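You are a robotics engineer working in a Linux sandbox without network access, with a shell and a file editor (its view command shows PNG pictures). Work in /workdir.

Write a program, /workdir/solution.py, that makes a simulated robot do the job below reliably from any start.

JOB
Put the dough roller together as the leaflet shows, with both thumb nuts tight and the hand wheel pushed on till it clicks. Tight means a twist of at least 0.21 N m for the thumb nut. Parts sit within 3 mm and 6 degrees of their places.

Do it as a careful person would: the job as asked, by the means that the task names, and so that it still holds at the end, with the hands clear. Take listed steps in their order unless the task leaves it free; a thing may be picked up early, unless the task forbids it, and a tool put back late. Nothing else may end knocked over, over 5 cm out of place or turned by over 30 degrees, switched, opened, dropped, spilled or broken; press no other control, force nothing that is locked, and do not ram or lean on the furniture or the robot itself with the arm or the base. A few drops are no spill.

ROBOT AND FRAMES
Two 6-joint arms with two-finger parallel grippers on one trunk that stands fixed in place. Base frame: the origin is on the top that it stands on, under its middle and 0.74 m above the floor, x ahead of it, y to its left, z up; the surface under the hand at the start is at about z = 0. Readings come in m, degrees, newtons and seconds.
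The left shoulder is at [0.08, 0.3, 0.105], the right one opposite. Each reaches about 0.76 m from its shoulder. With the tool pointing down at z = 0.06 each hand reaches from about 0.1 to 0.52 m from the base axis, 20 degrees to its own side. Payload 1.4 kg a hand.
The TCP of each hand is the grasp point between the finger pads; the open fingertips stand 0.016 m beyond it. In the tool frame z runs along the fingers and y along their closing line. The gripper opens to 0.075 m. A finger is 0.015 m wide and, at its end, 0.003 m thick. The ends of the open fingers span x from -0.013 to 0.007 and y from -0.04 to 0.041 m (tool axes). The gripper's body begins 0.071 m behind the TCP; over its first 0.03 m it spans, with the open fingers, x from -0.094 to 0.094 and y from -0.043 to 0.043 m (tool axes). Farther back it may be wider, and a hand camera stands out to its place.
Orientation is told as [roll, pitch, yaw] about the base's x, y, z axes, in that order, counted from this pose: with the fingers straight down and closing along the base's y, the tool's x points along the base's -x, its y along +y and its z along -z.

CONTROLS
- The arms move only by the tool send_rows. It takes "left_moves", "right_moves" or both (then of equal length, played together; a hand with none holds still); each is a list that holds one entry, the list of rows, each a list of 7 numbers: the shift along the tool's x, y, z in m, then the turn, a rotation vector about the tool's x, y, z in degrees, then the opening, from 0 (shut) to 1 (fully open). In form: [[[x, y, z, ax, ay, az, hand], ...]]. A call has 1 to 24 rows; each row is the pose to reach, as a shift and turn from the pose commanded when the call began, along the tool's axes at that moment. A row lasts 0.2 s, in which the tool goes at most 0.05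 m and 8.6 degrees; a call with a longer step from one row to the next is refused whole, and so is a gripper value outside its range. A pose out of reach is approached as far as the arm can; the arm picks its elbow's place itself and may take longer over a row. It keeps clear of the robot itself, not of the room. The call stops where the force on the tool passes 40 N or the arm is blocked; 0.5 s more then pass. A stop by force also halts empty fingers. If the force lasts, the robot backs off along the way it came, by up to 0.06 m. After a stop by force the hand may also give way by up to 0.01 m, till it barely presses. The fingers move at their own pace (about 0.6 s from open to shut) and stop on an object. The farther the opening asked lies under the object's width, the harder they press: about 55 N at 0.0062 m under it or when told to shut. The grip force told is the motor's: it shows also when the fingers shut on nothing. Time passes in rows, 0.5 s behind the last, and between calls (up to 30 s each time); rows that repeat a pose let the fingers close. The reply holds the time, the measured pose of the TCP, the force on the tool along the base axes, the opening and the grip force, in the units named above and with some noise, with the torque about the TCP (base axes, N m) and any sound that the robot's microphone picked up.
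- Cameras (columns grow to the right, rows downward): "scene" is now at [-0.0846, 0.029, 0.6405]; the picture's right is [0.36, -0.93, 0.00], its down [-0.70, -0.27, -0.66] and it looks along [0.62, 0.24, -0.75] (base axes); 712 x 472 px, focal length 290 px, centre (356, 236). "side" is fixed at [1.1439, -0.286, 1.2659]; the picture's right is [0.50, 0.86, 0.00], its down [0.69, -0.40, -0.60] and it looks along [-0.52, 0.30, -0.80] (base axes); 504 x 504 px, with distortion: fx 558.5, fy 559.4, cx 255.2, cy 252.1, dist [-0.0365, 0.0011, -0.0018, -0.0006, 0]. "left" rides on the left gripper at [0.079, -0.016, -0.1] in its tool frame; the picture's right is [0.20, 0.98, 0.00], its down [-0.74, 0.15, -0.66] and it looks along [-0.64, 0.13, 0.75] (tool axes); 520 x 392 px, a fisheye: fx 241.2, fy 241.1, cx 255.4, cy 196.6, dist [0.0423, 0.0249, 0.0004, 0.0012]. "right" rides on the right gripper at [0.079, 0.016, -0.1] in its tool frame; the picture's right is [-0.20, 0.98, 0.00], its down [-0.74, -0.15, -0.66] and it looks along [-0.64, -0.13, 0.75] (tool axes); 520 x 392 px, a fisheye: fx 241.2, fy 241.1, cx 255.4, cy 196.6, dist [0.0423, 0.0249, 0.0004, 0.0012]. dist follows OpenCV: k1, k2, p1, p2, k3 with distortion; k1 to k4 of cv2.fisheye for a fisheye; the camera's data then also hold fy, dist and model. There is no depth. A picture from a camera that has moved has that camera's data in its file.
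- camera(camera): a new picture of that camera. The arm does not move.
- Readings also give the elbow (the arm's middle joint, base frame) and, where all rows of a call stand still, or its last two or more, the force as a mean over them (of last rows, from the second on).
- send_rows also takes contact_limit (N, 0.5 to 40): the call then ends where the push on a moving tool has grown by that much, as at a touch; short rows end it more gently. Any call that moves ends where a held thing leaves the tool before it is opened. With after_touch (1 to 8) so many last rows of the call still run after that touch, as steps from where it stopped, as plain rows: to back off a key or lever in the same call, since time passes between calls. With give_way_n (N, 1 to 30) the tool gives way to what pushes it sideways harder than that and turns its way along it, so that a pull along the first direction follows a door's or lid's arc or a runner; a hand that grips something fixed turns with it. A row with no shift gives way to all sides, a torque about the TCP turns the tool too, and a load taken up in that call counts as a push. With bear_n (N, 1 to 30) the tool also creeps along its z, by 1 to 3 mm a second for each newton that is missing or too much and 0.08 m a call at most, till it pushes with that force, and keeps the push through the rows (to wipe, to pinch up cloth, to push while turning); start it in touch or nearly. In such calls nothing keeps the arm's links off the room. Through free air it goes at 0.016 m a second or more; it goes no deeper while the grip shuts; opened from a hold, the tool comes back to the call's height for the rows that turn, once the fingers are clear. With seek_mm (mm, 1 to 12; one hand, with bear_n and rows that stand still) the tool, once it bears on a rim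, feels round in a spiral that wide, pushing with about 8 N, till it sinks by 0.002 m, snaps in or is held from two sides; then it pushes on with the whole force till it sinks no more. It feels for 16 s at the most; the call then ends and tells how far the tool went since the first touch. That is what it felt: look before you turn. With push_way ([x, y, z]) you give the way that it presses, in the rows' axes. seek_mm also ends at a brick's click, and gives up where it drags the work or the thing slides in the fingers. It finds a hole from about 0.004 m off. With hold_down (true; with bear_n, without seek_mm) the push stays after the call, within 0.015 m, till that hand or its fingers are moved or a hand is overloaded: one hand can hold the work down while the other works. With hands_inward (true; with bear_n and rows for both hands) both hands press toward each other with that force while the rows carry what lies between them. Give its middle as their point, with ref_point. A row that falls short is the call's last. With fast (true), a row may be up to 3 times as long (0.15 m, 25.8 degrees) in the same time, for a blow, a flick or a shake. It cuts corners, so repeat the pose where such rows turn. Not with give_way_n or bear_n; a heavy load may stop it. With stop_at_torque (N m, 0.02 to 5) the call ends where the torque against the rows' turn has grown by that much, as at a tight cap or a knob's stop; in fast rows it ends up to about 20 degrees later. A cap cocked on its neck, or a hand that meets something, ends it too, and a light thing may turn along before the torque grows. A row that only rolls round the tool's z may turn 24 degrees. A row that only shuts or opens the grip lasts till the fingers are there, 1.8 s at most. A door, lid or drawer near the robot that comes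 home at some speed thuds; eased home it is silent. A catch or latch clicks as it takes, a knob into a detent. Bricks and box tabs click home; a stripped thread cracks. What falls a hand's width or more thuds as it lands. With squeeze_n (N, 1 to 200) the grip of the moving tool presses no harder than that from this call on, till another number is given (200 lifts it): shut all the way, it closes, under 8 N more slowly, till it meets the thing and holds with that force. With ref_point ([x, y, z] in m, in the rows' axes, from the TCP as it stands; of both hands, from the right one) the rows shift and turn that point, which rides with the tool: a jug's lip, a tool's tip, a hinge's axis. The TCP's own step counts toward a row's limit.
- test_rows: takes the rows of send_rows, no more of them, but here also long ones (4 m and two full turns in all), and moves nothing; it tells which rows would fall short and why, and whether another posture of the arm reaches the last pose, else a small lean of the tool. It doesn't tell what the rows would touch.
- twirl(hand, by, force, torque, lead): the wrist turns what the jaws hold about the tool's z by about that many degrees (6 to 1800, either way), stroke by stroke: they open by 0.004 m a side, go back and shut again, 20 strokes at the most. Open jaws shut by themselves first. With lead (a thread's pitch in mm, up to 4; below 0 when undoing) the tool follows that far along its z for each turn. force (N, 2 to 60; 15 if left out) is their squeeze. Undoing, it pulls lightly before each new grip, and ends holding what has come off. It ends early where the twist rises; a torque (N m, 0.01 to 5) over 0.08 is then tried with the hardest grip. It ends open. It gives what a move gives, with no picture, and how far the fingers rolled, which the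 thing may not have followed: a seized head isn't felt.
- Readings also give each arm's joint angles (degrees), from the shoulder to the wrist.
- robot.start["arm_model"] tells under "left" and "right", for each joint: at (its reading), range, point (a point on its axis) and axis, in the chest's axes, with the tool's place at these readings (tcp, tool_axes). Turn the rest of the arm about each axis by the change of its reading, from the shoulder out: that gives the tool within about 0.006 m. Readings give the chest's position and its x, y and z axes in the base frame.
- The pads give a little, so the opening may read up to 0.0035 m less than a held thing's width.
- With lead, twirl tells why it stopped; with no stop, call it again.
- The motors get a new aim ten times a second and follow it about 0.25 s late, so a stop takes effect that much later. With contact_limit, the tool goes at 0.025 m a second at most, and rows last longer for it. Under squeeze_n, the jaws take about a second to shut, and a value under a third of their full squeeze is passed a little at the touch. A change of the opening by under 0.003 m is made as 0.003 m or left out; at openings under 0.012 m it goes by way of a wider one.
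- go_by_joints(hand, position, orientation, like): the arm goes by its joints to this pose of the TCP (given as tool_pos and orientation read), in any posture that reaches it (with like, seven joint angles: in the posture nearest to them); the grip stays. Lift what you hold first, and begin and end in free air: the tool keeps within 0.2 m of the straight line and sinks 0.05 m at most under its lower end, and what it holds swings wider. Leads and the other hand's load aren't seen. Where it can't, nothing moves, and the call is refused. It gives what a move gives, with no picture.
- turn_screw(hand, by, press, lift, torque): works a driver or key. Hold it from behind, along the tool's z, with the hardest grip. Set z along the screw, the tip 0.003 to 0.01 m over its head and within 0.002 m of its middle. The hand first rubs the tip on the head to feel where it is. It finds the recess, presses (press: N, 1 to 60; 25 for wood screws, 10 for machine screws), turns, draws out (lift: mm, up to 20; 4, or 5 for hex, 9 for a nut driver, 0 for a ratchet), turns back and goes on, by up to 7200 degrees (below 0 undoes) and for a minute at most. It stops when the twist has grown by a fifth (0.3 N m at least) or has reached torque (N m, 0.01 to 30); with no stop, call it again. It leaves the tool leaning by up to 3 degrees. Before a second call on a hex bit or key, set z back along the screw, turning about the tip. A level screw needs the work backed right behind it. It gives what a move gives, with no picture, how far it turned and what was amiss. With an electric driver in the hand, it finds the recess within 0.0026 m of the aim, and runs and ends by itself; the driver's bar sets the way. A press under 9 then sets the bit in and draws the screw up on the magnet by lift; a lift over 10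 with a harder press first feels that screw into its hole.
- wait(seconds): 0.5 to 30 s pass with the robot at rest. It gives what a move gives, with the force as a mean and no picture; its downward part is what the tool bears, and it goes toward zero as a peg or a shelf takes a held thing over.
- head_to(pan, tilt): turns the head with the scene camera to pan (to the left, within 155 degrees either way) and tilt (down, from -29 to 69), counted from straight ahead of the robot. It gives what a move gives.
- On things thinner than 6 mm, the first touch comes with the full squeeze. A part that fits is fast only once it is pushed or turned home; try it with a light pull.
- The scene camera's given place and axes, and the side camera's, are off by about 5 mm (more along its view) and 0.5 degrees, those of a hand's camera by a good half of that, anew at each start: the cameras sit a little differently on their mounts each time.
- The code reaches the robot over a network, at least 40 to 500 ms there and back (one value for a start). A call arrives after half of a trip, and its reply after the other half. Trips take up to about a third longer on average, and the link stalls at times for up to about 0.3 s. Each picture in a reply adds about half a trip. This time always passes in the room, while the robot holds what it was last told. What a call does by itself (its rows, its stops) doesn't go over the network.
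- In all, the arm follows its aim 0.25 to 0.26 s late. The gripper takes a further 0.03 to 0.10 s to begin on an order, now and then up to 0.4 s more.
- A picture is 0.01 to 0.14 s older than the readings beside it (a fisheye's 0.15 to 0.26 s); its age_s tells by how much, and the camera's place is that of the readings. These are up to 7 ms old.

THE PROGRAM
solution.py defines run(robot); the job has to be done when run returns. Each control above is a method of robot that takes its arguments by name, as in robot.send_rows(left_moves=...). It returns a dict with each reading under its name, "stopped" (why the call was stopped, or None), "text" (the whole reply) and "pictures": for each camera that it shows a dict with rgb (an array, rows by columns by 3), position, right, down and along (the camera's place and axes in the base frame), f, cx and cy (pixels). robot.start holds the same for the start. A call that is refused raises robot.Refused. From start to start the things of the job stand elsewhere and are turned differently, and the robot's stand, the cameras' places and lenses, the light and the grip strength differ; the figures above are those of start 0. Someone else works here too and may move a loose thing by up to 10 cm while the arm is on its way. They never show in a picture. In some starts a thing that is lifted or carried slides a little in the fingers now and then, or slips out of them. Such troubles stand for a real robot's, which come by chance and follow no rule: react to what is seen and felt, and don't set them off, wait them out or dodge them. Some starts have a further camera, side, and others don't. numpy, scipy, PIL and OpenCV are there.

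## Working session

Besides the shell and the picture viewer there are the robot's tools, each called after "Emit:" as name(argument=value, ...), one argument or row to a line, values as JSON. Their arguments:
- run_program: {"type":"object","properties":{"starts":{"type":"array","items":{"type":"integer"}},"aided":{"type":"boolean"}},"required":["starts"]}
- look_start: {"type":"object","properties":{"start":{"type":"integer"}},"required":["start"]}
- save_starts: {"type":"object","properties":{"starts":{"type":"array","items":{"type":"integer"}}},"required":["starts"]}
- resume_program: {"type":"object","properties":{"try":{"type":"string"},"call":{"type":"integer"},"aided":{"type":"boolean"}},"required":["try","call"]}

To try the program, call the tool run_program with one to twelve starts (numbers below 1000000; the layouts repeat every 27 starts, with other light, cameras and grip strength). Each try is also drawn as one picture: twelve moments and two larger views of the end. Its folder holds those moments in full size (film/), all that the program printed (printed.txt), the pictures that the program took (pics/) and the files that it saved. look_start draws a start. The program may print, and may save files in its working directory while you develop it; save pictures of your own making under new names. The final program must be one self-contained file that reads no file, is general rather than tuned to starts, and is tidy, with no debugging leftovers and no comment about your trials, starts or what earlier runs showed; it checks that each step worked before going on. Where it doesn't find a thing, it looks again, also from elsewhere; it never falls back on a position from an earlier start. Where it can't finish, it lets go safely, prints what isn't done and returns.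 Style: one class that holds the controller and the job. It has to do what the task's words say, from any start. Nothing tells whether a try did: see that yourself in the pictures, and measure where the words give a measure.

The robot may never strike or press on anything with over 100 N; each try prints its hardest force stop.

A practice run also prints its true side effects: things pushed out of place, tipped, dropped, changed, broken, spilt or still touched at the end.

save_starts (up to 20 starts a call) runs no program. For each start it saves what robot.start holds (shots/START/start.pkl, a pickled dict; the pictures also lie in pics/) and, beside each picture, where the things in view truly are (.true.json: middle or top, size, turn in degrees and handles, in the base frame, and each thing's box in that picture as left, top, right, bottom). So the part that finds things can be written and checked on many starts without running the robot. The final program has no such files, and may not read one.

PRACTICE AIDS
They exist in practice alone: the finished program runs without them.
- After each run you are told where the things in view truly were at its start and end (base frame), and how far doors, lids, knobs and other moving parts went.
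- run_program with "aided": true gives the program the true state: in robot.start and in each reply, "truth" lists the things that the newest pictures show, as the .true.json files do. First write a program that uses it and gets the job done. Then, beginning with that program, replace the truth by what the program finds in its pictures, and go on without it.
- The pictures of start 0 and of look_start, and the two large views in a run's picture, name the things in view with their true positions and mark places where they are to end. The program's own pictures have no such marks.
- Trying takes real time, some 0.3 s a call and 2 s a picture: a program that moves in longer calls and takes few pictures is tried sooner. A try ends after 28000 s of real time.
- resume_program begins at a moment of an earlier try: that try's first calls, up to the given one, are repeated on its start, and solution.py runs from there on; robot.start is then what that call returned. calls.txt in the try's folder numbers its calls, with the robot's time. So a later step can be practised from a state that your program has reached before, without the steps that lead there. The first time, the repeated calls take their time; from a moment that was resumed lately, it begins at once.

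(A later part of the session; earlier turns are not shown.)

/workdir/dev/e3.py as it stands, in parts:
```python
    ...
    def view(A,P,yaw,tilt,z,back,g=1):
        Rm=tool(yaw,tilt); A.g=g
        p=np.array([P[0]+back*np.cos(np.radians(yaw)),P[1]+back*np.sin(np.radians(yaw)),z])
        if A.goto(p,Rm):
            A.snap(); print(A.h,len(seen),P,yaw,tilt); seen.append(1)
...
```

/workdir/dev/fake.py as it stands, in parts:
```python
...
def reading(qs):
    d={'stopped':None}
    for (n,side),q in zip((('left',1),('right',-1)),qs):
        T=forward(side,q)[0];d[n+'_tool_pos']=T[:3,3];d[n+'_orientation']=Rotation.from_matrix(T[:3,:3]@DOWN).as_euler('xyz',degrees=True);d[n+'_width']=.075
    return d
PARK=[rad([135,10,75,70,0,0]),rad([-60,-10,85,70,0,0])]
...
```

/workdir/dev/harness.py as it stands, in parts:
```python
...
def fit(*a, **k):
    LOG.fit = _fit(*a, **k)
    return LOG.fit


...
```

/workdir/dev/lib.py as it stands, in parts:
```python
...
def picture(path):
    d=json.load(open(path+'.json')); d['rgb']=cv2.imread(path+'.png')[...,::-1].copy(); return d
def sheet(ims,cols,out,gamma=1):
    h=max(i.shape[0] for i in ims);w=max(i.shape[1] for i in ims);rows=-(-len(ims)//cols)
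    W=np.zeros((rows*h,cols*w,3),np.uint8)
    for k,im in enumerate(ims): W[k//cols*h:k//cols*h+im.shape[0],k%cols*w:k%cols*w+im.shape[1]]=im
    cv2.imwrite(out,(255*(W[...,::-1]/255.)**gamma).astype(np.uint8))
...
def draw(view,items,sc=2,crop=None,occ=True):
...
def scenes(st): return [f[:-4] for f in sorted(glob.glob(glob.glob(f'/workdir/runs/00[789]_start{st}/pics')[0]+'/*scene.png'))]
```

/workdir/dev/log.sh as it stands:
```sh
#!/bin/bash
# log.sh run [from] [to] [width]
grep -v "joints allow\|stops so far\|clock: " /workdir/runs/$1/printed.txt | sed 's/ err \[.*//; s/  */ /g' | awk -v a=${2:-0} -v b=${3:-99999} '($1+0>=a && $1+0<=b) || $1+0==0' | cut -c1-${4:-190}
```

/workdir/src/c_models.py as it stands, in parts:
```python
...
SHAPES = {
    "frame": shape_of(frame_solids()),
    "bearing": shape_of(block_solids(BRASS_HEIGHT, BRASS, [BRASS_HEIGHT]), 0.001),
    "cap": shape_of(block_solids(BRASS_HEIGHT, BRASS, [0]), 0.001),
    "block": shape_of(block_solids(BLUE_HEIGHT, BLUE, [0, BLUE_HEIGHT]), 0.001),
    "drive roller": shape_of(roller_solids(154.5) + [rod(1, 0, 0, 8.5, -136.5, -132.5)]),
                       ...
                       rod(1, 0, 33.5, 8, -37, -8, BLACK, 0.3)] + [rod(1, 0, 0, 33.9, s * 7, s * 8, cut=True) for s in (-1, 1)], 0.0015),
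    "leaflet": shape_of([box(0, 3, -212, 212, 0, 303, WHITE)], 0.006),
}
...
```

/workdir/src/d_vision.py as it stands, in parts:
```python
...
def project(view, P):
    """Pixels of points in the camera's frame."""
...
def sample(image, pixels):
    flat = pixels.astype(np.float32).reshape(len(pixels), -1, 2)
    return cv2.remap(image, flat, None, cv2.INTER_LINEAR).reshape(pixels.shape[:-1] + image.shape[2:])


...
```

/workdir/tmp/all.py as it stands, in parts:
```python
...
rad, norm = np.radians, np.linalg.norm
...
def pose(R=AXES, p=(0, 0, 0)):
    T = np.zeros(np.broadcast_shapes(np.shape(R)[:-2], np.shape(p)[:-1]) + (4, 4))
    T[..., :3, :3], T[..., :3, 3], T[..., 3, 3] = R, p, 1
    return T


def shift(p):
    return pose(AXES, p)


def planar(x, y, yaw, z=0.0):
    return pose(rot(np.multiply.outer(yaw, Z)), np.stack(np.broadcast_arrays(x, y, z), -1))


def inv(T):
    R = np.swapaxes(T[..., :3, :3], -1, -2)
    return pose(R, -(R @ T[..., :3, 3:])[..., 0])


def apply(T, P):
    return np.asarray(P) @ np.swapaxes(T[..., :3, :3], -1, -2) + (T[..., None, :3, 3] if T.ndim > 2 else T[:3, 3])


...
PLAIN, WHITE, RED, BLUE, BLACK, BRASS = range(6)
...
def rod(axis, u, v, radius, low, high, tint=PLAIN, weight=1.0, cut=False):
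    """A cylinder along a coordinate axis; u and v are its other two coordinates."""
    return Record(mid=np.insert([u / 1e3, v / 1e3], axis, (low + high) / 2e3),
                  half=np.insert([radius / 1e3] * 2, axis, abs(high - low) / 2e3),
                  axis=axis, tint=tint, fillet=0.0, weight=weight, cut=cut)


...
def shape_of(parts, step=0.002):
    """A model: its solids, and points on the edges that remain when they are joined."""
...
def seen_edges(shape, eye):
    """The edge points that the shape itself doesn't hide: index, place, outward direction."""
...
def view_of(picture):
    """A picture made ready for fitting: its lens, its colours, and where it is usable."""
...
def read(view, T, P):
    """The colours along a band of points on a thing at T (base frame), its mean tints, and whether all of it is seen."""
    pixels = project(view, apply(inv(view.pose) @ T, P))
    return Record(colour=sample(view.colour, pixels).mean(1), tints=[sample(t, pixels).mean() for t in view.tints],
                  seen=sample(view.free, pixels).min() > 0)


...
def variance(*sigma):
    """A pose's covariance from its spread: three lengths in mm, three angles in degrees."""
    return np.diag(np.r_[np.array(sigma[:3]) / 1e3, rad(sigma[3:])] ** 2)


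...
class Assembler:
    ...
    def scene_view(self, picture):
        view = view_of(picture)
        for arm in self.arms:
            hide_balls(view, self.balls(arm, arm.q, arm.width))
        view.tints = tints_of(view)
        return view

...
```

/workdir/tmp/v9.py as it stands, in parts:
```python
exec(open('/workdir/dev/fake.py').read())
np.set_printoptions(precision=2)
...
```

View /workdir/runs/023_start21/film.png

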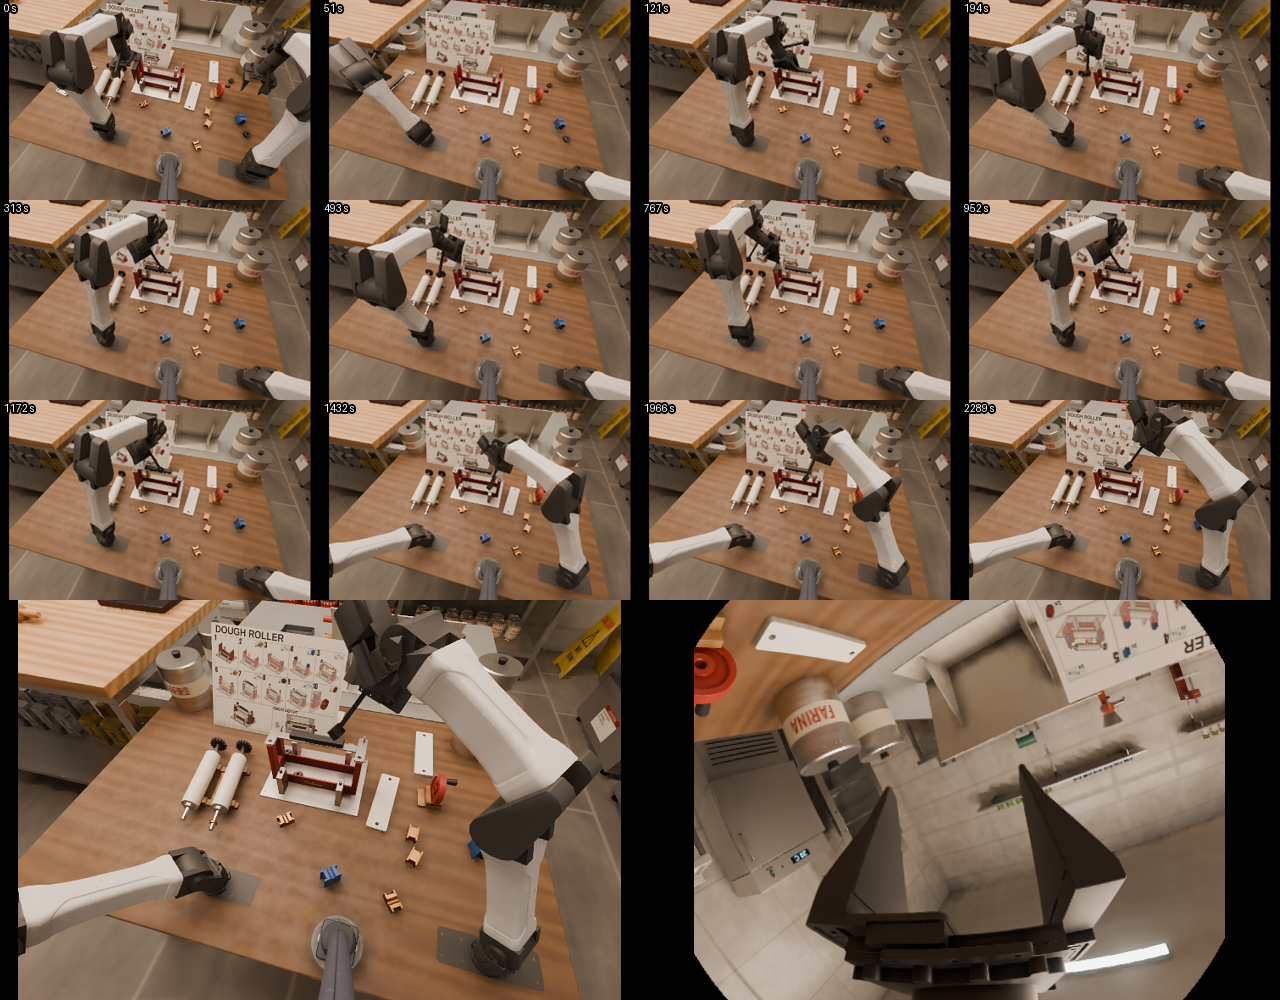

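```bash
cd /workdir && for s in 3 1 18; do echo == $s; dev/log.sh 023_start$s 0 118 150 | grep "let_down\|=====\|pick\|inspect\|seen h\|put_down\|known" | head -48; done
```

```text
== 3
 8 known drive(350,403) upper(352,485) plate(399,-31) plate(444,-305) bridg(333,697) block(186,41) block(644,73) cap(248,-108) beari(196,110) cap(370,
 10 known drive(350,403) upper(352,485) plate(399,-31) plate(444,-305) bridg(333,697) block(186,41) block(644,73) cap(248,-108) beari(196,110) cap(370
 14 known drive(350,403) upper(352,485) plate(399,-31) plate(444,-305) bridg(333,697) block(186,41) block(644,73) cap(248,-108) beari(196,110) cap(370
 14 ===== bearing [ 0. 116. 47.7] clock 39.5 real 61
 14 pick left bearing at [196.46 110.13 -1.53] yaw 80 merit -0.59 z [-0.26 0. -0.97] stop None
 20 picked True F [ 1. 1. -1.] w 25.2
 27 let_down from [-0.46 -0.52 93.85 -0.91 -1.05 -0.14]
 29 seen height 73.6
 30 let_down True at [-0.05 -0.2 21.29 -0.23 0.13 -0.04] F [ 5. -0. 1.] w 25.2
 35 inspect bearing q 0.95 n 89 [ 0.04 0.1 0.4 1.01 -0.21 -0.28]
 35 ===== bearing [ 0. -116. 47.7] clock 79.2 real 164
 35 pick right bearing at [ 543.28 -214.14 -2.7 ] yaw -5 merit -0.94 z [ 0.64 0. -0.77] stop None
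 43 picked True F [ 1. 1. -2.] w 25.2
 56 let_down from [-0.19 -0.48 92.64 -0.18 -0.1 0.38]
 58 seen height 78.0
 59 let_down True at [ 0.2 -0.45 16.47 -0.03 -0.45 -0.03] F [-1. -1. -2.] w 25.2
 64 inspect bearing q 0.87 n 83 [ 0.21 0.19 0.02 0.03 -1.35 -0.9 ]
 64 ===== drive roller [ 0. 0. 67.7] clock 141.0 real 307
 64 pick left drive roller at [350.82 403.1 32.51] yaw -89 merit -0.15 z [ 0.17 -0. -0.98] stop None
 72 picked True F [ 1. 0. -7.] w 43.7
 79 let_down from [ 0.88 -0.28 15.69 -0.33 -1.01 -0.08]
 81 seen height -0.2
 81 let_down True at [-0.09 -0.6 -0.23 -0.32 1.71 -0.16] F [-3. 1. -5.] w 43.7
 86 inspect drive roller q 0.89 n 199 [-0.64 -0.83 -0.62 0.06 0.02 -0.12]
 86 ===== block [ 0. 116. 67.7] clock 186.3 real 399
 86 pick left block at [186.16 41.52 -2.87] yaw 84 merit -0.47 z [-0.34 0. -0.94] stop None
 93 picked True F [-0. 1. -2.] w 24.8
 97 let_down from [-0.33 -0.21 73.59 0.13 -0.76 0.02]
 99 seen height 55.7
 100 let_down True at [ 0.14 0.33 8.1 0.11 0.4 -0.09] F [4. 0. 0.] w 24.8
 105 inspect block q 0.84 n 162 [-0.68 0.56 0.27 0.4 0.01 -0.05]
 105 ===== block [ 0. -116. 67.7] clock 225.5 real 486
== 1
 8 known drive(323,410) upper(297,486) wheel(433,-142) plate(328,-39) plate(628,-72) bridg(379,687) block(163,-171) block(413,-229) beari(251,105) cap
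 8 ===== bearing [ 0. 116. 47.7] clock 23.7 real 44
 8 pick left bearing at [251.67 105.49 -1.17] yaw -56 merit -0.74 z [ 0.42 0. -0.91] stop None
 17 picked True F [-0. -2. -1.] w 25.0
 26 let_down from [-0.52 -0.11 93.69 -0.31 -0.89 -0.45]
 28 seen height 75.6
 29 let_down True at [ 0.36 -0.06 18.59 -0.04 -0.25 0.22] F [ 3. 0. -0.] w 25.0
 34 inspect bearing q 0.94 n 97 [ 0.3 0.14 0.56 1.13 -0.91 0.62]
 34 ===== bearing [ 0. -116. 47.7] clock 84.3 real 163
 34 pick right bearing at [ 418.63 -302.56 -0.55] yaw 28 merit -0.94 z [ 0.64 0. -0.77] stop None
 42 picked True F [ 0. -1. -3.] w 25.1
 57 let_down from [-1.41 -0.87 97.51 0.25 0.22 -0.94]
 59 seen height 76.2
 60 let_down True at [-0.51 -0.34 23.44 -0.19 -0.28 -0.48] F [2. 2. 2.] w 25.1
 65 inspect bearing q 0.80 n 69 [ 0.39 -0.02 0.39 -1.05 -0.95 0.66]
 65 ===== drive roller [ 0. 0. 67.7] clock 156.2 real 335
 65 pick left drive roller at [323.71 410.31 32.76] yaw -70 merit -0.15 z [ 0.17 -0. -0.98] stop None
 75 picked True F [ 1. 1. -7.] w 43.5
 83 let_down from [ 0.86 -0.69 15.05 0.01 -0.92 0.12]
 85 seen height -0.2
 85 let_down True at [-0.34 -1.51 -0.19 -0.09 1.71 0.1 ] F [-4. 2. -4.] w 43.5
 90 inspect drive roller q 0.89 n 207 [-0.58 -1.47 -0.21 -0.06 0.01 0.09]
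 90 ===== wheel [ 0. -145.5 67.7] clock 212.3 real 445
 90 pick right wheel at [ 433.34 -142.5 47.13] yaw 4 merit -1.36 z [ 0.77 0. -0.64] stop None
 98 picked True F [-1. 0. -2.] w 15.7
 113 let_down from [ -0.6 -21.82 -0.92 0.06 1.01 1.3 ]
 115 let_down False at [ 2.09 -16.59 0.03 -2.98 -0.04 -0.72] F [-2. -0. -1.] w 15.7
== 18
 8 known drive(374,396) upper(358,475) wheel(444,-186) plate(346,-81) plate(642,-66) bridg(381,604) block(297,-275) block(235,132) beari(211,-181) cap
 11 known drive(374,396) upper(358,475) wheel(444,-186) plate(346,-81) plate(642,-66) bridg(381,604) block(297,-275) block(235,132) beari(211,-181) ca
 11 ===== bearing [ 0. 116. 47.7] clock 28.9 real 47
 11 pick left bearing at [ 211.24 -181.26 -2.69] yaw 37 merit -0.89 z [-0.57 0. -0.82] stop None
 21 picked True F [-3. 5. -2.] w 25.2
 30 let_down from [-0.33 -0.46 95.07 0.35 -1.97 -0.27]
 32 seen height 72.7
 33 let_down True at [-1.05 -0.03 19.43 0.22 0.33 0.13] F [ 0. -2. -0.] w 25.2
 38 inspect bearing q 0.86 n 91 [ 0.3 0.88 0.99 3.26 -0.82 -0.46]
 38 ===== bearing [ 0. -116. 47.7] clock 92.1 real 174
 38 pick right bearing at [ 357.38 -314.75 -2.66] yaw -56 merit -0.83 z [ 0.57 0. -0.82] stop None
 47 picked True F [ 1. -1. -2.] w 25.2
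 60 let_down from [-0.76 -0.42 92. 0.83 -0.66 0.14]
 62 seen height 72.1
 63 let_down True at [-0.59 -1.25 14.53 -0.61 0.13 -0.09] F [3. 3. 2.] w 25.2
 68 inspect bearing q 0.93 n 82 [ 0.28 -0.37 0.08 -0.92 -0.66 0.67]
 68 ===== drive roller [ 0. 0. 67.7] clock 158.4 real 311
 68 pick left drive roller at [374.84 396.58 34.98] yaw -77 merit -0.15 z [ 0.17 -0. -0.98] stop None
 76 picked True F [ 5. 2. -4.] w 43.6
 83 let_down from [ 0.62 0.13 15.59 -0.45 -0.9 -0.01]
 85 seen height -0.6
 85 let_down True at [-0.39 -0.84 -0.57 -0.14 1.48 -0.09] F [-2. 0. -4.] w 43.4
 90 inspect drive roller q 0.89 n 225 [-0.57 -0.67 -0.64 0.07 0.02 -0.09]
 90 ===== wheel [ 0. -145.5 67.7] clock 205.0 real 404
 90 pick right wheel at [ 444.54 -186.29 49.3 ] yaw 1 merit -1.36 z [ 0.77 0. -0.64] stop None
 97 picked True F [-2. 0. -4.] w 15.6
 111 let_down from [ -0.54 -23.01 0.55 0.3 0.12 0.56]
 113 seen height 3.5
 114 let_down True at [ 0.91 -3.22 -0.73 -0.95 -0.44 -1.24] F [-0. -4. -3.] w 15.6
```

```bash
cd /workdir && dev/log.sh 023_start4 352 400 170 | grep -v "sight .* frame" | head -40; cat dev/crop2.py; R=runs/023_start4; python3 dev/crop2.py tmp/a.jpg 3 330 200 730 500 1 $R/o0055.jpg $R/o0061.jpg $R/o0074.jpg $R/o0081.jpg $R/o0206.jpg $R/o0450.jpg
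```

```text
 0 only ['bridge', 'nut']
 [ 5.73 14.12 78.1 78.06 -22.8 79.01]]
 353 turned 35 [-0.44 -0.41 -2.09 -0.61 0.66 0.91] F [-5. -3. 0.] w 30.9 17.1 [0.19, -0.12, 0.25] [ 0.34 1.05 -0.91 1.01 -1.12 1.5 ]
 358 nut seen q 0.64 [-0.36 0.04 3.27 -0.04 -0.04 -0. ] expected 2.7 tool off [ 0.15 1.54 -0.12 -0.07 -0.14 0.18]
 361 STOPPED send_rows stopped in row 9 (left hand): the held thing left the tool; the commanded pose is now the measured one
 362 turned 36 [ 9.14 -9.24 1.42 -2.6 -1.58 37.16] F [ 1. -0. 0.] w 28.8 16.6 [0.06, 0.11, 0.01] [ 0.02 -0.2 0.04 -0.2 -0.13 -0.32]
 367 nut seen q 0.58 [-0.36 -0.03 3.18 -0.07 -0.04 0. ] expected 2.7 tool off [ 0.21 0.88 -1.68 0.02 -0.06 0.35]
 370 turned 37 [-0.42 -0.18 -2.58 -0.75 0.69 1.07] F [-8. -3. -0.] w 30.9 16.4 [0.18, -0.13, 0.31] [ 0.24 1.08 -1.16 1.26 -0.99 1.63]
 375 nut seen q 0.60 [-0.59 0.11 3.27 -0.09 -0.08 0. ] expected 2.7 tool off [-0.39 0.67 -1.39 -0.09 0.33 -0.11]
 378 turned 38 [-0.49 -0.33 -2.14 -0.48 0.38 0.98] F [-8. -4. 0.] w 30.9 16.5 [0.13, -0.04, 0.29] [ 0.38 1.35 -1.46 1.53 -1.21 1.61]
 383 nut seen q 0.61 [-0.26 -0.04 3.16 -0.03 -0.01 0. ] expected 2.7 tool off [-0.03 1.07 -0.44 0.11 -0.11 0.14]
 386 turned 39 [-0.77 -0.05 -1.69 -0.48 0.47 0.98] F [-8. -3. 0.] w 30.9 15.6 [0.11, -0.08, 0.29] [ 0.34 1.33 -1.34 1.37 -1.23 1.54]
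 391 inspect nut q 0.79 n 48 [ 0.44 -0.59 2.46 1.34 1.34 -0. ]
 391 put True
 391 ===== nut [ 28.3 -116. 141.9] clock 1117.3 real 2513
 391 pick right nut at [643.33 -58.87 -0.45] yaw -3 merit -0.31 z [ 0.66 0.24 -0.71] stop None
 391 route left 1 to [ 75. -15. 95. 82. 0. 0.]
 393 route right 2 to [23. 54. 48. 34. -4. 4.]
 396 sight right nut q 0.70 n 41 [ 3.11 2.34 -0.1 -0.02 0. 0.01]
 399 trim True [ 6.35 -0.17 4.72 0.23 -0.96 0.19] -> [ 3.67 -0.08 10.89 0.11 -0.05 0.83]
Traceback (most recent call last):
 File "solution.py", line 1629, in run
 A.work()
 ~~~~~~^^
 File "solution.py", line 1605, in dev_work
 self.fit_part(kind, seat)
 ~~~~~~~~~~~~~^^^^^^^^^^^^
 File "solution.py", line 1505, in g
 out = f(self, *a, **k)
 File "solution.py", line 1441, in fit_part
 elif self.put_in(plan.arm, plan.seat):
 ~~~~~~~~~~~^^^^^^^^^^^^^^^^^^^^^
 File "solution.py", line 1505, in g
 out = f(self, *a, **k)
 File "solution.py", line 1292, in put_in
 raise Trouble(f"the {thing.kind} doesn't go in")
<run_path>.Trouble: the nut doesn't go in
 [ 0.53, 1.44, 0.82, 1.88, 1.07, 0.67]]), array([[-0.83, -1.37, -1.96, -1.89, -1.22, -1.37],
 [ 0.31, 1.98, 0.63, 0.9 , 1.03, 0.16]])] clock 1247.9 real 2794
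import sys,cv2,numpy as np
# crop2.py out cols x0 y0 x1 y1 scale files
out,cols=sys.argv[1],int(sys.argv[2]);x0,y0,x1,y1=map(int,sys.argv[3:7]);sc=float(sys.argv[7]);ims=[]
for f in sys.argv[8:]:
    im=cv2.resize(cv2.imread(f)[y0:y1,x0:x1],None,fx=sc,fy=sc,interpolation=cv2.INTER_CUBIC);im=(255*(im/255.)**.7).astype(np.uint8)
    cv2.putText(im,f.split('/')[-1][:-4],(2,14),0,0.5,(0,255,255),1); ims.append(im)
h,w=ims[0].shape[:2];W=np.zeros((-(-len(ims)//cols)*h,cols*w,3),np.uint8)
for k,im in enumerate(ims): W[k//cols*h:k//cols*h+h,k%cols*w:k%cols*w+w]=im
cv2.imwrite(out,W)
```

View /workdir/tmp/a.jpg

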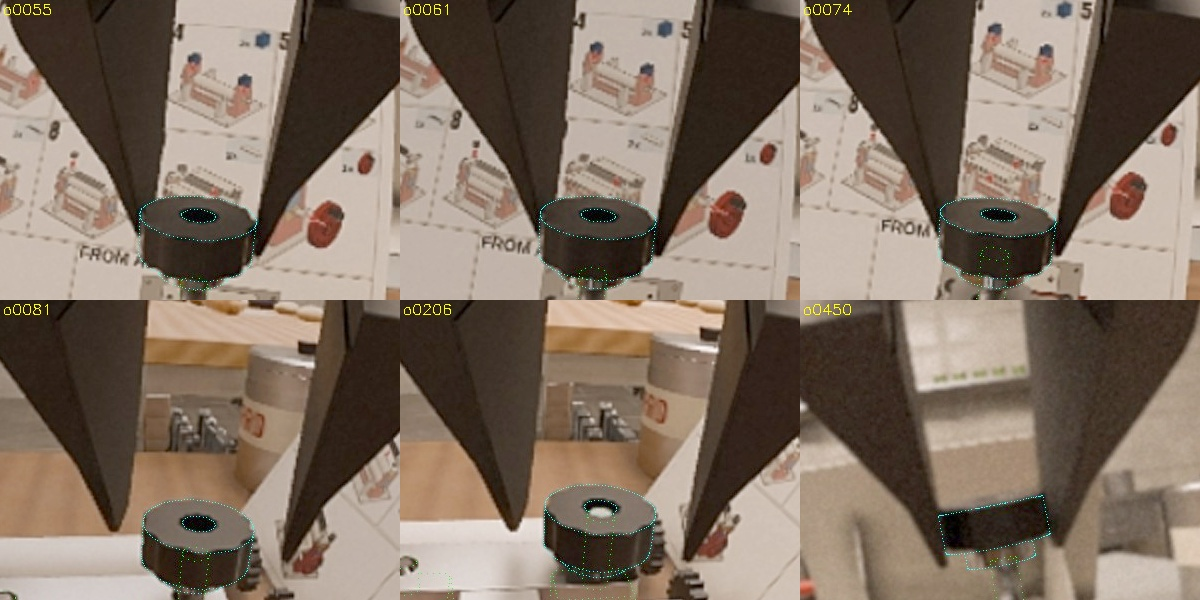

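```bash
cd /workdir && ls runs/023_start4/pics | tr '\n' ' ' | cut -c1-1500; grep -c . runs/023_start4/calls.txt; python3 - <<'E'
import cv2,numpy as np
R='runs/023_start4/'
ims=[]
for n,(x,y) in {'o0049':(530,440),'o0055':(528,440),'o0074':(528,440),'o0103':(528,440),'o0206':(528,440),'o0391':(528,520),'o0450':(525,430),'o0459':(525,430)}.items():
    im=cv2.imread(R+n+'.jpg')[y-70:y+90,x-80:x+80];im=cv2.resize(im,None,fx=2,fy=2,interpolation=cv2.INTER_CUBIC);ims.append((255*(im/255.)**.6).astype(np.uint8))
cv2.imwrite('tmp/a.jpg',np.vstack([np.hstack(ims[:4]),np.hstack(ims[4:])]))
E
```

```text
000_left.json 000_left.png 000_right.json 000_right.png 000_scene.json 000_scene.png 000_side.json 000_side.png 011_scene.json 011_scene.png 014_left.json 014_left.png 023_left.json 023_left.png 025_left.json 025_left.png 030_left.json 030_left.png 035_left.json 035_left.png 041_left.json 041_left.png 048_left.json 048_left.png 052_left.json 052_left.png 064_left.json 064_left.png 066_left.json 066_left.png 071_left.json 071_left.png 073_left.json 073_left.png 078_left.json 078_left.png 081_left.json 081_left.png 083_left.json 083_left.png 085_left.json 085_left.png 088_left.json 088_left.png 091_left.json 091_left.png 094_left.json 094_left.png 103_left.json 103_left.png 131_left.json 131_left.png 157_left.json 157_left.png 183_left.json 183_left.png 208_left.json 208_left.png 232_left.json 232_left.png 249_left.json 249_left.png 257_left.json 257_left.png 266_left.json 266_left.png 275_left.json 275_left.png 284_left.json 284_left.png 292_left.json 292_left.png 301_left.json 301_left.png 309_left.json 309_left.png 318_left.json 318_left.png 327_left.json 327_left.png 335_left.json 335_left.png 344_left.json 344_left.png 352_left.json 352_left.png 361_left.json 361_left.png 369_left.json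 369_left.png 378_left.json 378_left.png 386_left.json 386_left.png 395_left.json 395_left.png 403_left.json 403_left.png 412_left.json 412_left.png 421_left.json 421_left.png 429_left.json 429_left.png 438_left.json 438_left.png 446_left.json 446_left.png 451_right.json 451_right.png 462_rig
462
```

View /workdir/tmp/a.jpg

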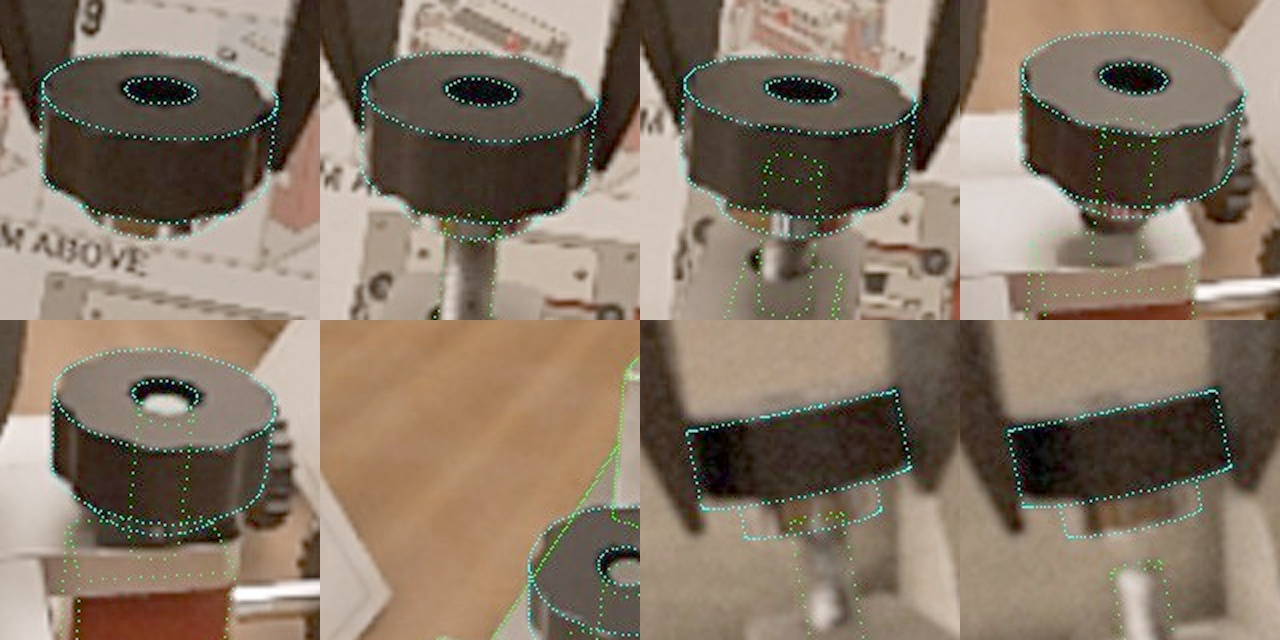

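```bash
cd /workdir && cat > tmp/v2.py <<'E'
exec(open('dev/fake.py').read())
ims=[]
for st in (0,2,6,7,13,15,19,21,26):
    p=picture(scenes(st)[-3]);im=p['rgb'][20:330,40:712].copy();cv2.putText(im,str(st),(5,25),0,.8,(255,255,0),2);ims.append(cv2.resize(im,None,fx=.75,fy=.75,interpolation=cv2.INTER_AREA))
sheet(ims,3,'tmp/a.jpg')
E
python3 tmp/v2.py
```

```text
(no output)
```

View /workdir/tmp/a.jpg

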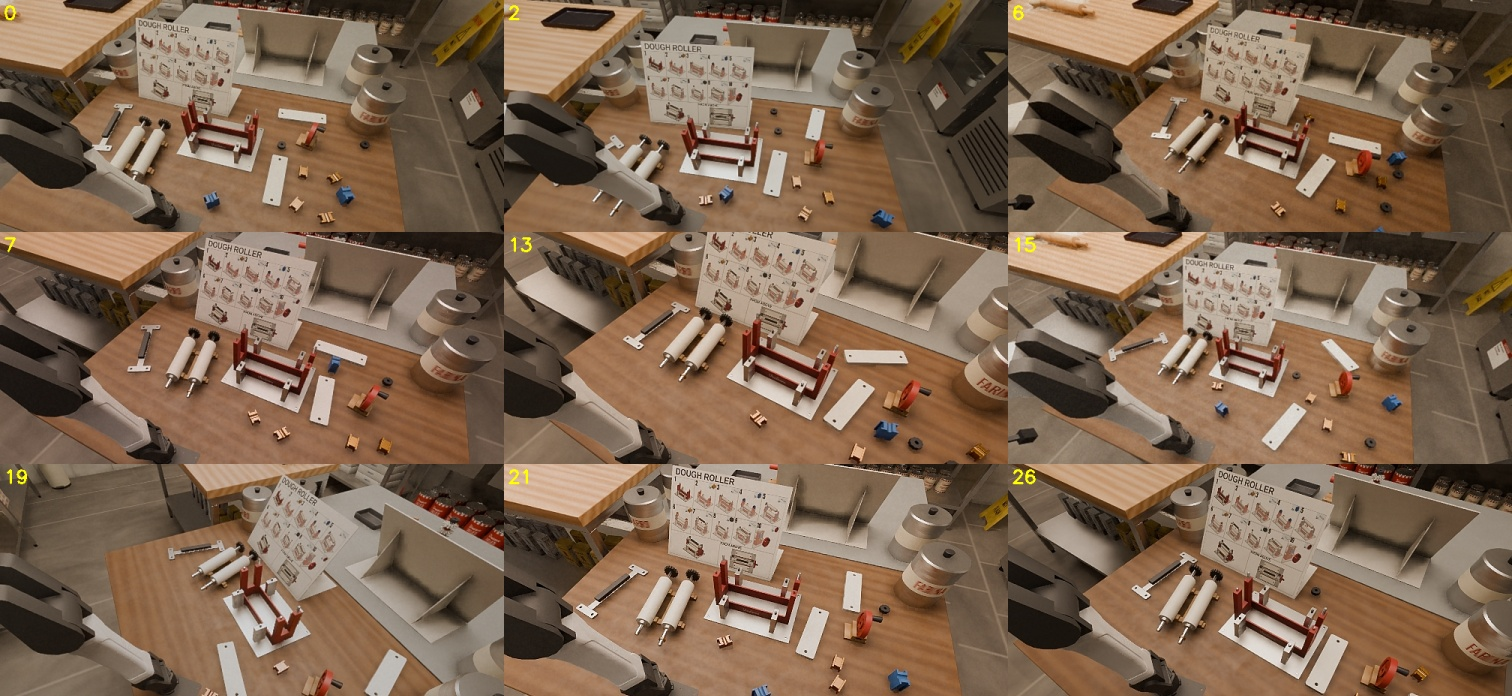

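```bash
cd /workdir && cat > tmp/v3.py <<'E'
exec(open('dev/fake.py').read())
from scipy.optimize import least_squares
ims=[]
def tin(r,h,l0,l1,kr,kh): return shape_of([rod(2,0,0,r,0,h),rod(2,0,0,r+1.5,h-8,h),rod(2,0,0,r+.3,l0,l1,weight=.5),rod(2,0,0,kr,h,h+kh,BLACK)],.004)
def ground(v,uv,z=0):
    d=v.pose[:3,:3]@np.r_[(np.array(uv)-v.centre)/v.focal,1];return v.pose[:3,3]+d*(z-v.pose[2,3])/d[2]
v=view_of(picture('start0/pics/000_scene'));s=view_of(picture('start0/pics/000_side'))
for z in (.14,.16,.18,.2): print(z,ground(v,(556,176),z),ground(s,(160,407),z))
sh=tin(80,155,45,105,11,14);T=shift([.655,-.275,0])
for w in (v,s):
    ims.append(draw(w,[(sh,inv(w.pose)@T)],4,20))
sheet(ims,2,'tmp/a.jpg')
E
python3 tmp/v3.py
```

```text
0.14 [ 0.7428 -0.258   0.14  ] [ 0.6607 -0.2354  0.14  ]
0.16 [ 0.7097 -0.2465  0.16  ] [ 0.6693 -0.2363  0.16  ]
0.18 [ 0.6766 -0.235   0.18  ] [ 0.6779 -0.2372  0.18  ]
0.2 [ 0.6436 -0.2236  0.2   ] [ 0.6865 -0.2381  0.2   ]
```

View /workdir/tmp/a.jpg

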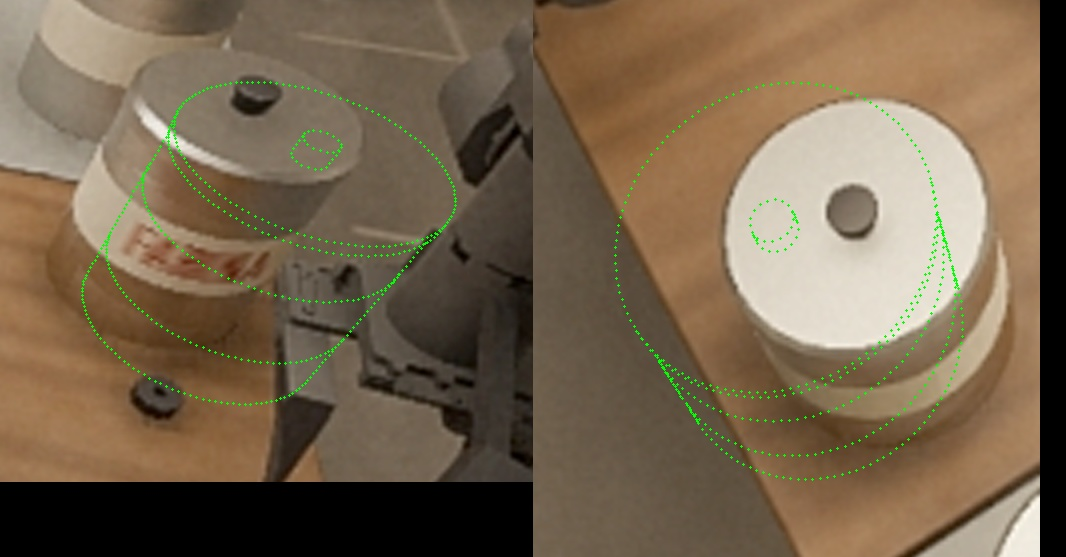

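```bash
cd /workdir && cat > tmp/v4.py <<'E'
exec(open('dev/fake.py').read())
def tin(r,h,l0,l1,kr,kh): return shape_of([rod(2,0,0,r,0,h,weight=.5),rod(2,0,0,r+2,h-9,h),rod(2,0,0,r+.4,l0,l1,WHITE),rod(2,0,0,kr,h,h+kh,BLACK)],.004)
v=view_of(picture('start0/pics/000_scene'));s=view_of(picture('start0/pics/000_side'))
sh=tin(66,164,48,108,12,14);T=shift([.677,-.236,0]);ims=[]
for w in (v,s):
    f=fit(w,sh,inv(w.pose)@T,variance(10,10,2,.3,.3,.1),wide=True);print(f.quality,(w.pose@f.pose)[:3,3])
    ims.append(draw(w,[(sh,f.pose)],4,20))
T=shift([.66,.72,0])
ims.append(draw(v,[(sh,inv(v.pose)@T)],4,30))
sheet(ims,3,'tmp/a.jpg')
E
python3 tmp/v4.py
```

```text
0.5380036116448531 [ 0.6864 -0.2355  0.0001]
0.48512939360143703 [ 0.6732 -0.2357 -0.0004]
```

View /workdir/tmp/a.jpg

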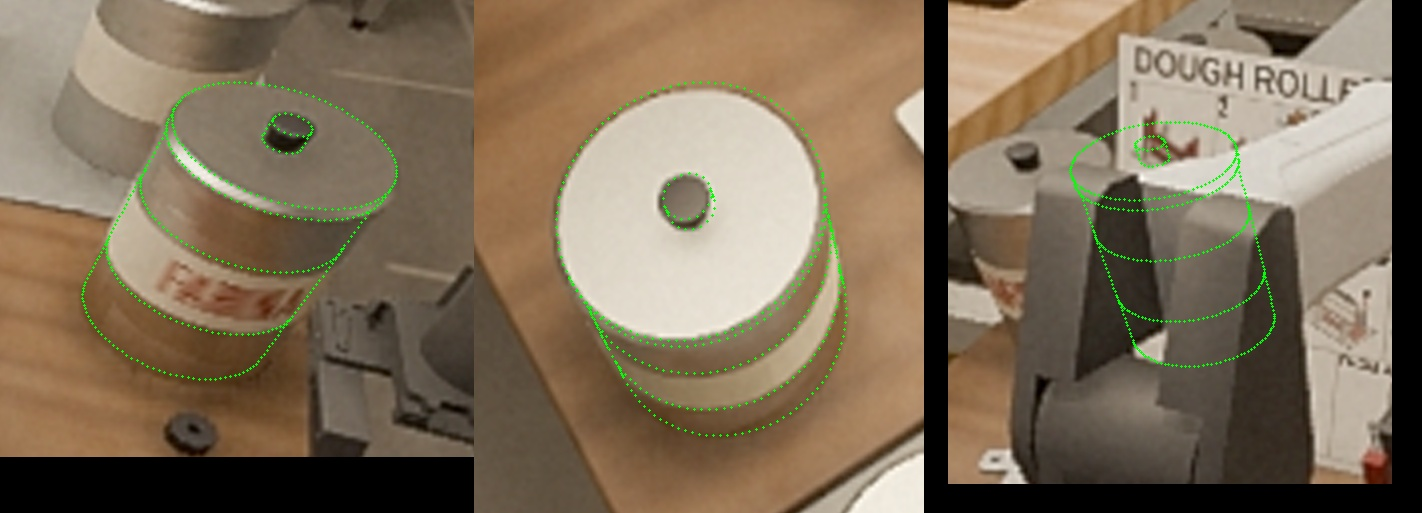

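```bash
cd /workdir && python3 - <<'E'
def sub(f,a,b,n=1):
    s=open(f).read(); assert a in s,(f,a); open(f,'w').write(s.replace(a,b,n))
sub('src/c_models.py','''    "leaflet": shape_of(''','''    "tin": shape_of([rod(2, 0, 0, 66, 0, 164, weight=0.5), rod(2, 0, 0, 67.5, 155, 164), rod(2, 0, 0, 66.4, 48, 108),
                     rod(2, 0, 0, 12, 164, 178)], 0.005),
    "leaflet": shape_of(''')
s=open('src/d_vision.py').read()
s=s.rstrip('\n')+'''


def spot_tin(view, xs, ys):
    """Looks for a tin by its edges alone, since it mirrors the table's colour. Gives a fit in the base frame."""
    shape, eye = SHAPES["tin"], view.pose[:3, 3]
    x, y = np.array(list(product(xs, ys))).T
    poses = inv(view.pose) @ planar(x, y, np.arctan2(y - eye[1], x - eye[0]))
    _, P, out = seen_edges(shape, inv(poses)[:, :3, 3].mean(0))
    inner, outer = (project(view, apply(poses, P + way * 0.005 * out)) for way in (-1, 1))
    a, b = sample(view.colour, inner), sample(view.colour, outer)
    contrast = np.minimum(norm(a - b, axis=-1) / (a[..., 0] + b[..., 0] + 50), 0.1) * sample(view.free, inner) * sample(view.free, outer)
    fits = [fit(view, shape, T, variance(10, 10, 2, 0.3, 0.3, 0.1)) for T in poses[np.argsort(-contrast.mean(1))[:12]]]
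    found = max(fits, key=lambda f: f.support * f.quality)
    found.pose = view.pose @ found.pose
    return found


'''
open('src/d_vision.py','w').write(s)
E
cat > tmp/v5.py <<'E'
exec(open('dev/fake.py').read())
ims=[]
for st in range(27):
    A=Assembler(Record(start=reading(PARK)));out=[]
    for k,f in enumerate(scenes(st)[-3:]):
        v=A.scene_view(picture(f));t=time.time()
        r=spot_tin(v,np.arange(.3,.85,.008),np.arange(-.75,0,.008));out.append('%s q%.2f n%d'%((r.pose[:2,3]*1e3).round(),r.quality,r.support))
        if k==1: ims.append(cv2.resize(draw(v,[(SHAPES['tin'],inv(v.pose)@r.pose)],2,25),(160,160),interpolation=cv2.INTER_AREA))
    print(st,out,'%.1f'%(time.time()-t))
sheet(ims,9,'tmp/a.jpg')
E
python3 tmp/v5.py
```

```text
0 ['[ 686. -234.] q0.52 n127', '[ 681. -233.] q0.66 n133', '[ 561. -191.] q0.25 n61'] 0.5
1 ['[ 649. -336.] q0.55 n146', '[ 646. -339.] q0.65 n142', '[ 339. -156.] q0.25 n69'] 0.4
2 ['[ 667. -205.] q0.58 n136', '[ 671. -205.] q0.72 n138', '[ 659. -205.] q0.48 n114'] 0.4
3 ['[ 703. -278.] q0.60 n150', '[ 707. -280.] q0.69 n141', '[ 378. -141.] q0.19 n55'] 0.4
4 ['[ 678. -305.] q0.50 n140', '[ 678. -302.] q0.54 n135', '[355.  -8.] q0.23 n66'] 0.5
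5 ['[ 669. -193.] q0.66 n151', '[ 671. -191.] q0.70 n131', '[ 665. -193.] q0.50 n125'] 0.5
6 ['[ 641. -406.] q0.55 n142', '[ 635. -403.] q0.64 n129', '[311. -25.] q0.32 n89'] 0.4
7 ['[ 632. -444.] q0.52 n141', '[ 628. -442.] q0.61 n135', '[492. -11.] q0.27 n76'] 0.5
8 ['[ 628. -453.] q0.52 n140', '[ 637. -457.] q0.53 n116', '[403. -79.] q0.28 n80'] 0.4
9 ['[ 683. -312.] q0.55 n135', '[ 678. -307.] q0.59 n117', '[ 373. -193.] q0.25 n67'] 0.4
10 ['[ 686. -342.] q0.53 n138', '[ 700. -345.] q0.59 n122', '[ 316. -141.] q0.25 n72'] 0.4
11 ['[ 696. -197.] q0.64 n155', '[ 697. -194.] q0.72 n144', '[ 832. -121.] q0.35 n86'] 0.5
12 ['[ 728. -242.] q0.51 n134', '[ 712. -241.] q0.63 n142', '[411. -38.] q0.25 n71'] 0.4
13 ['[386. -81.] q0.25 n72', '[ 811. -507.] q0.65 n143', '[328. -51.] q0.26 n73'] 0.4
14 ['[ 657. -220.] q0.56 n129', '[ 661. -223.] q0.69 n130', '[ 659. -219.] q0.58 n136'] 0.4
15 ['[ 693. -332.] q0.58 n137', '[ 685. -331.] q0.59 n109', '[810. -41.] q0.28 n67'] 0.5
16 ['[ 847. -438.] q0.55 n130', '[ 615. -432.] q0.55 n115', '[764. -20.] q0.30 n77'] 0.4
17 ['[ 585. -478.] q0.53 n143', '[ 817. -489.] q0.68 n120', '[472. -20.] q0.24 n65'] 0.4
18 ['[ 670. -374.] q0.53 n140', '[ 671. -373.] q0.63 n132', '[494. -53.] q0.23 n64'] 0.5
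19 ['[611.  -5.] q0.30 n71', '[ 404. -588.] q0.52 n132', '[684.  -6.] q0.37 n95'] 0.4
20 ['[ 453. -392.] q0.26 n65', '[ 794. -497.] q0.64 n139', '[468.  -3.] q0.24 n68'] 0.4
21 ['[ 663. -343.] q0.53 n144', '[ 670. -342.] q0.58 n129', '[394. -15.] q0.23 n64'] 0.4
22 ['[ 614. -386.] q0.55 n149', '[ 618. -385.] q0.58 n131', '[ 339. -124.] q0.26 n76'] 0.4
23 ['[ 839. -307.] q0.63 n141', '[ 612. -313.] q0.74 n152', '[354. -54.] q0.24 n66'] 0.4
24 ['[ 826. -270.] q0.57 n148', '[ 600. -292.] q0.64 n161', '[700.  -5.] q0.24 n66'] 0.4
25 ['[ 818. -431.] q0.43 n102', '[ 588. -423.] q0.53 n135', '[457. -26.] q0.23 n66'] 0.4
26 ['[ 625. -472.] q0.37 n88', '[ 461. -480.] q0.54 n140', '[300.  -7.] q0.22 n62'] 0.4
```

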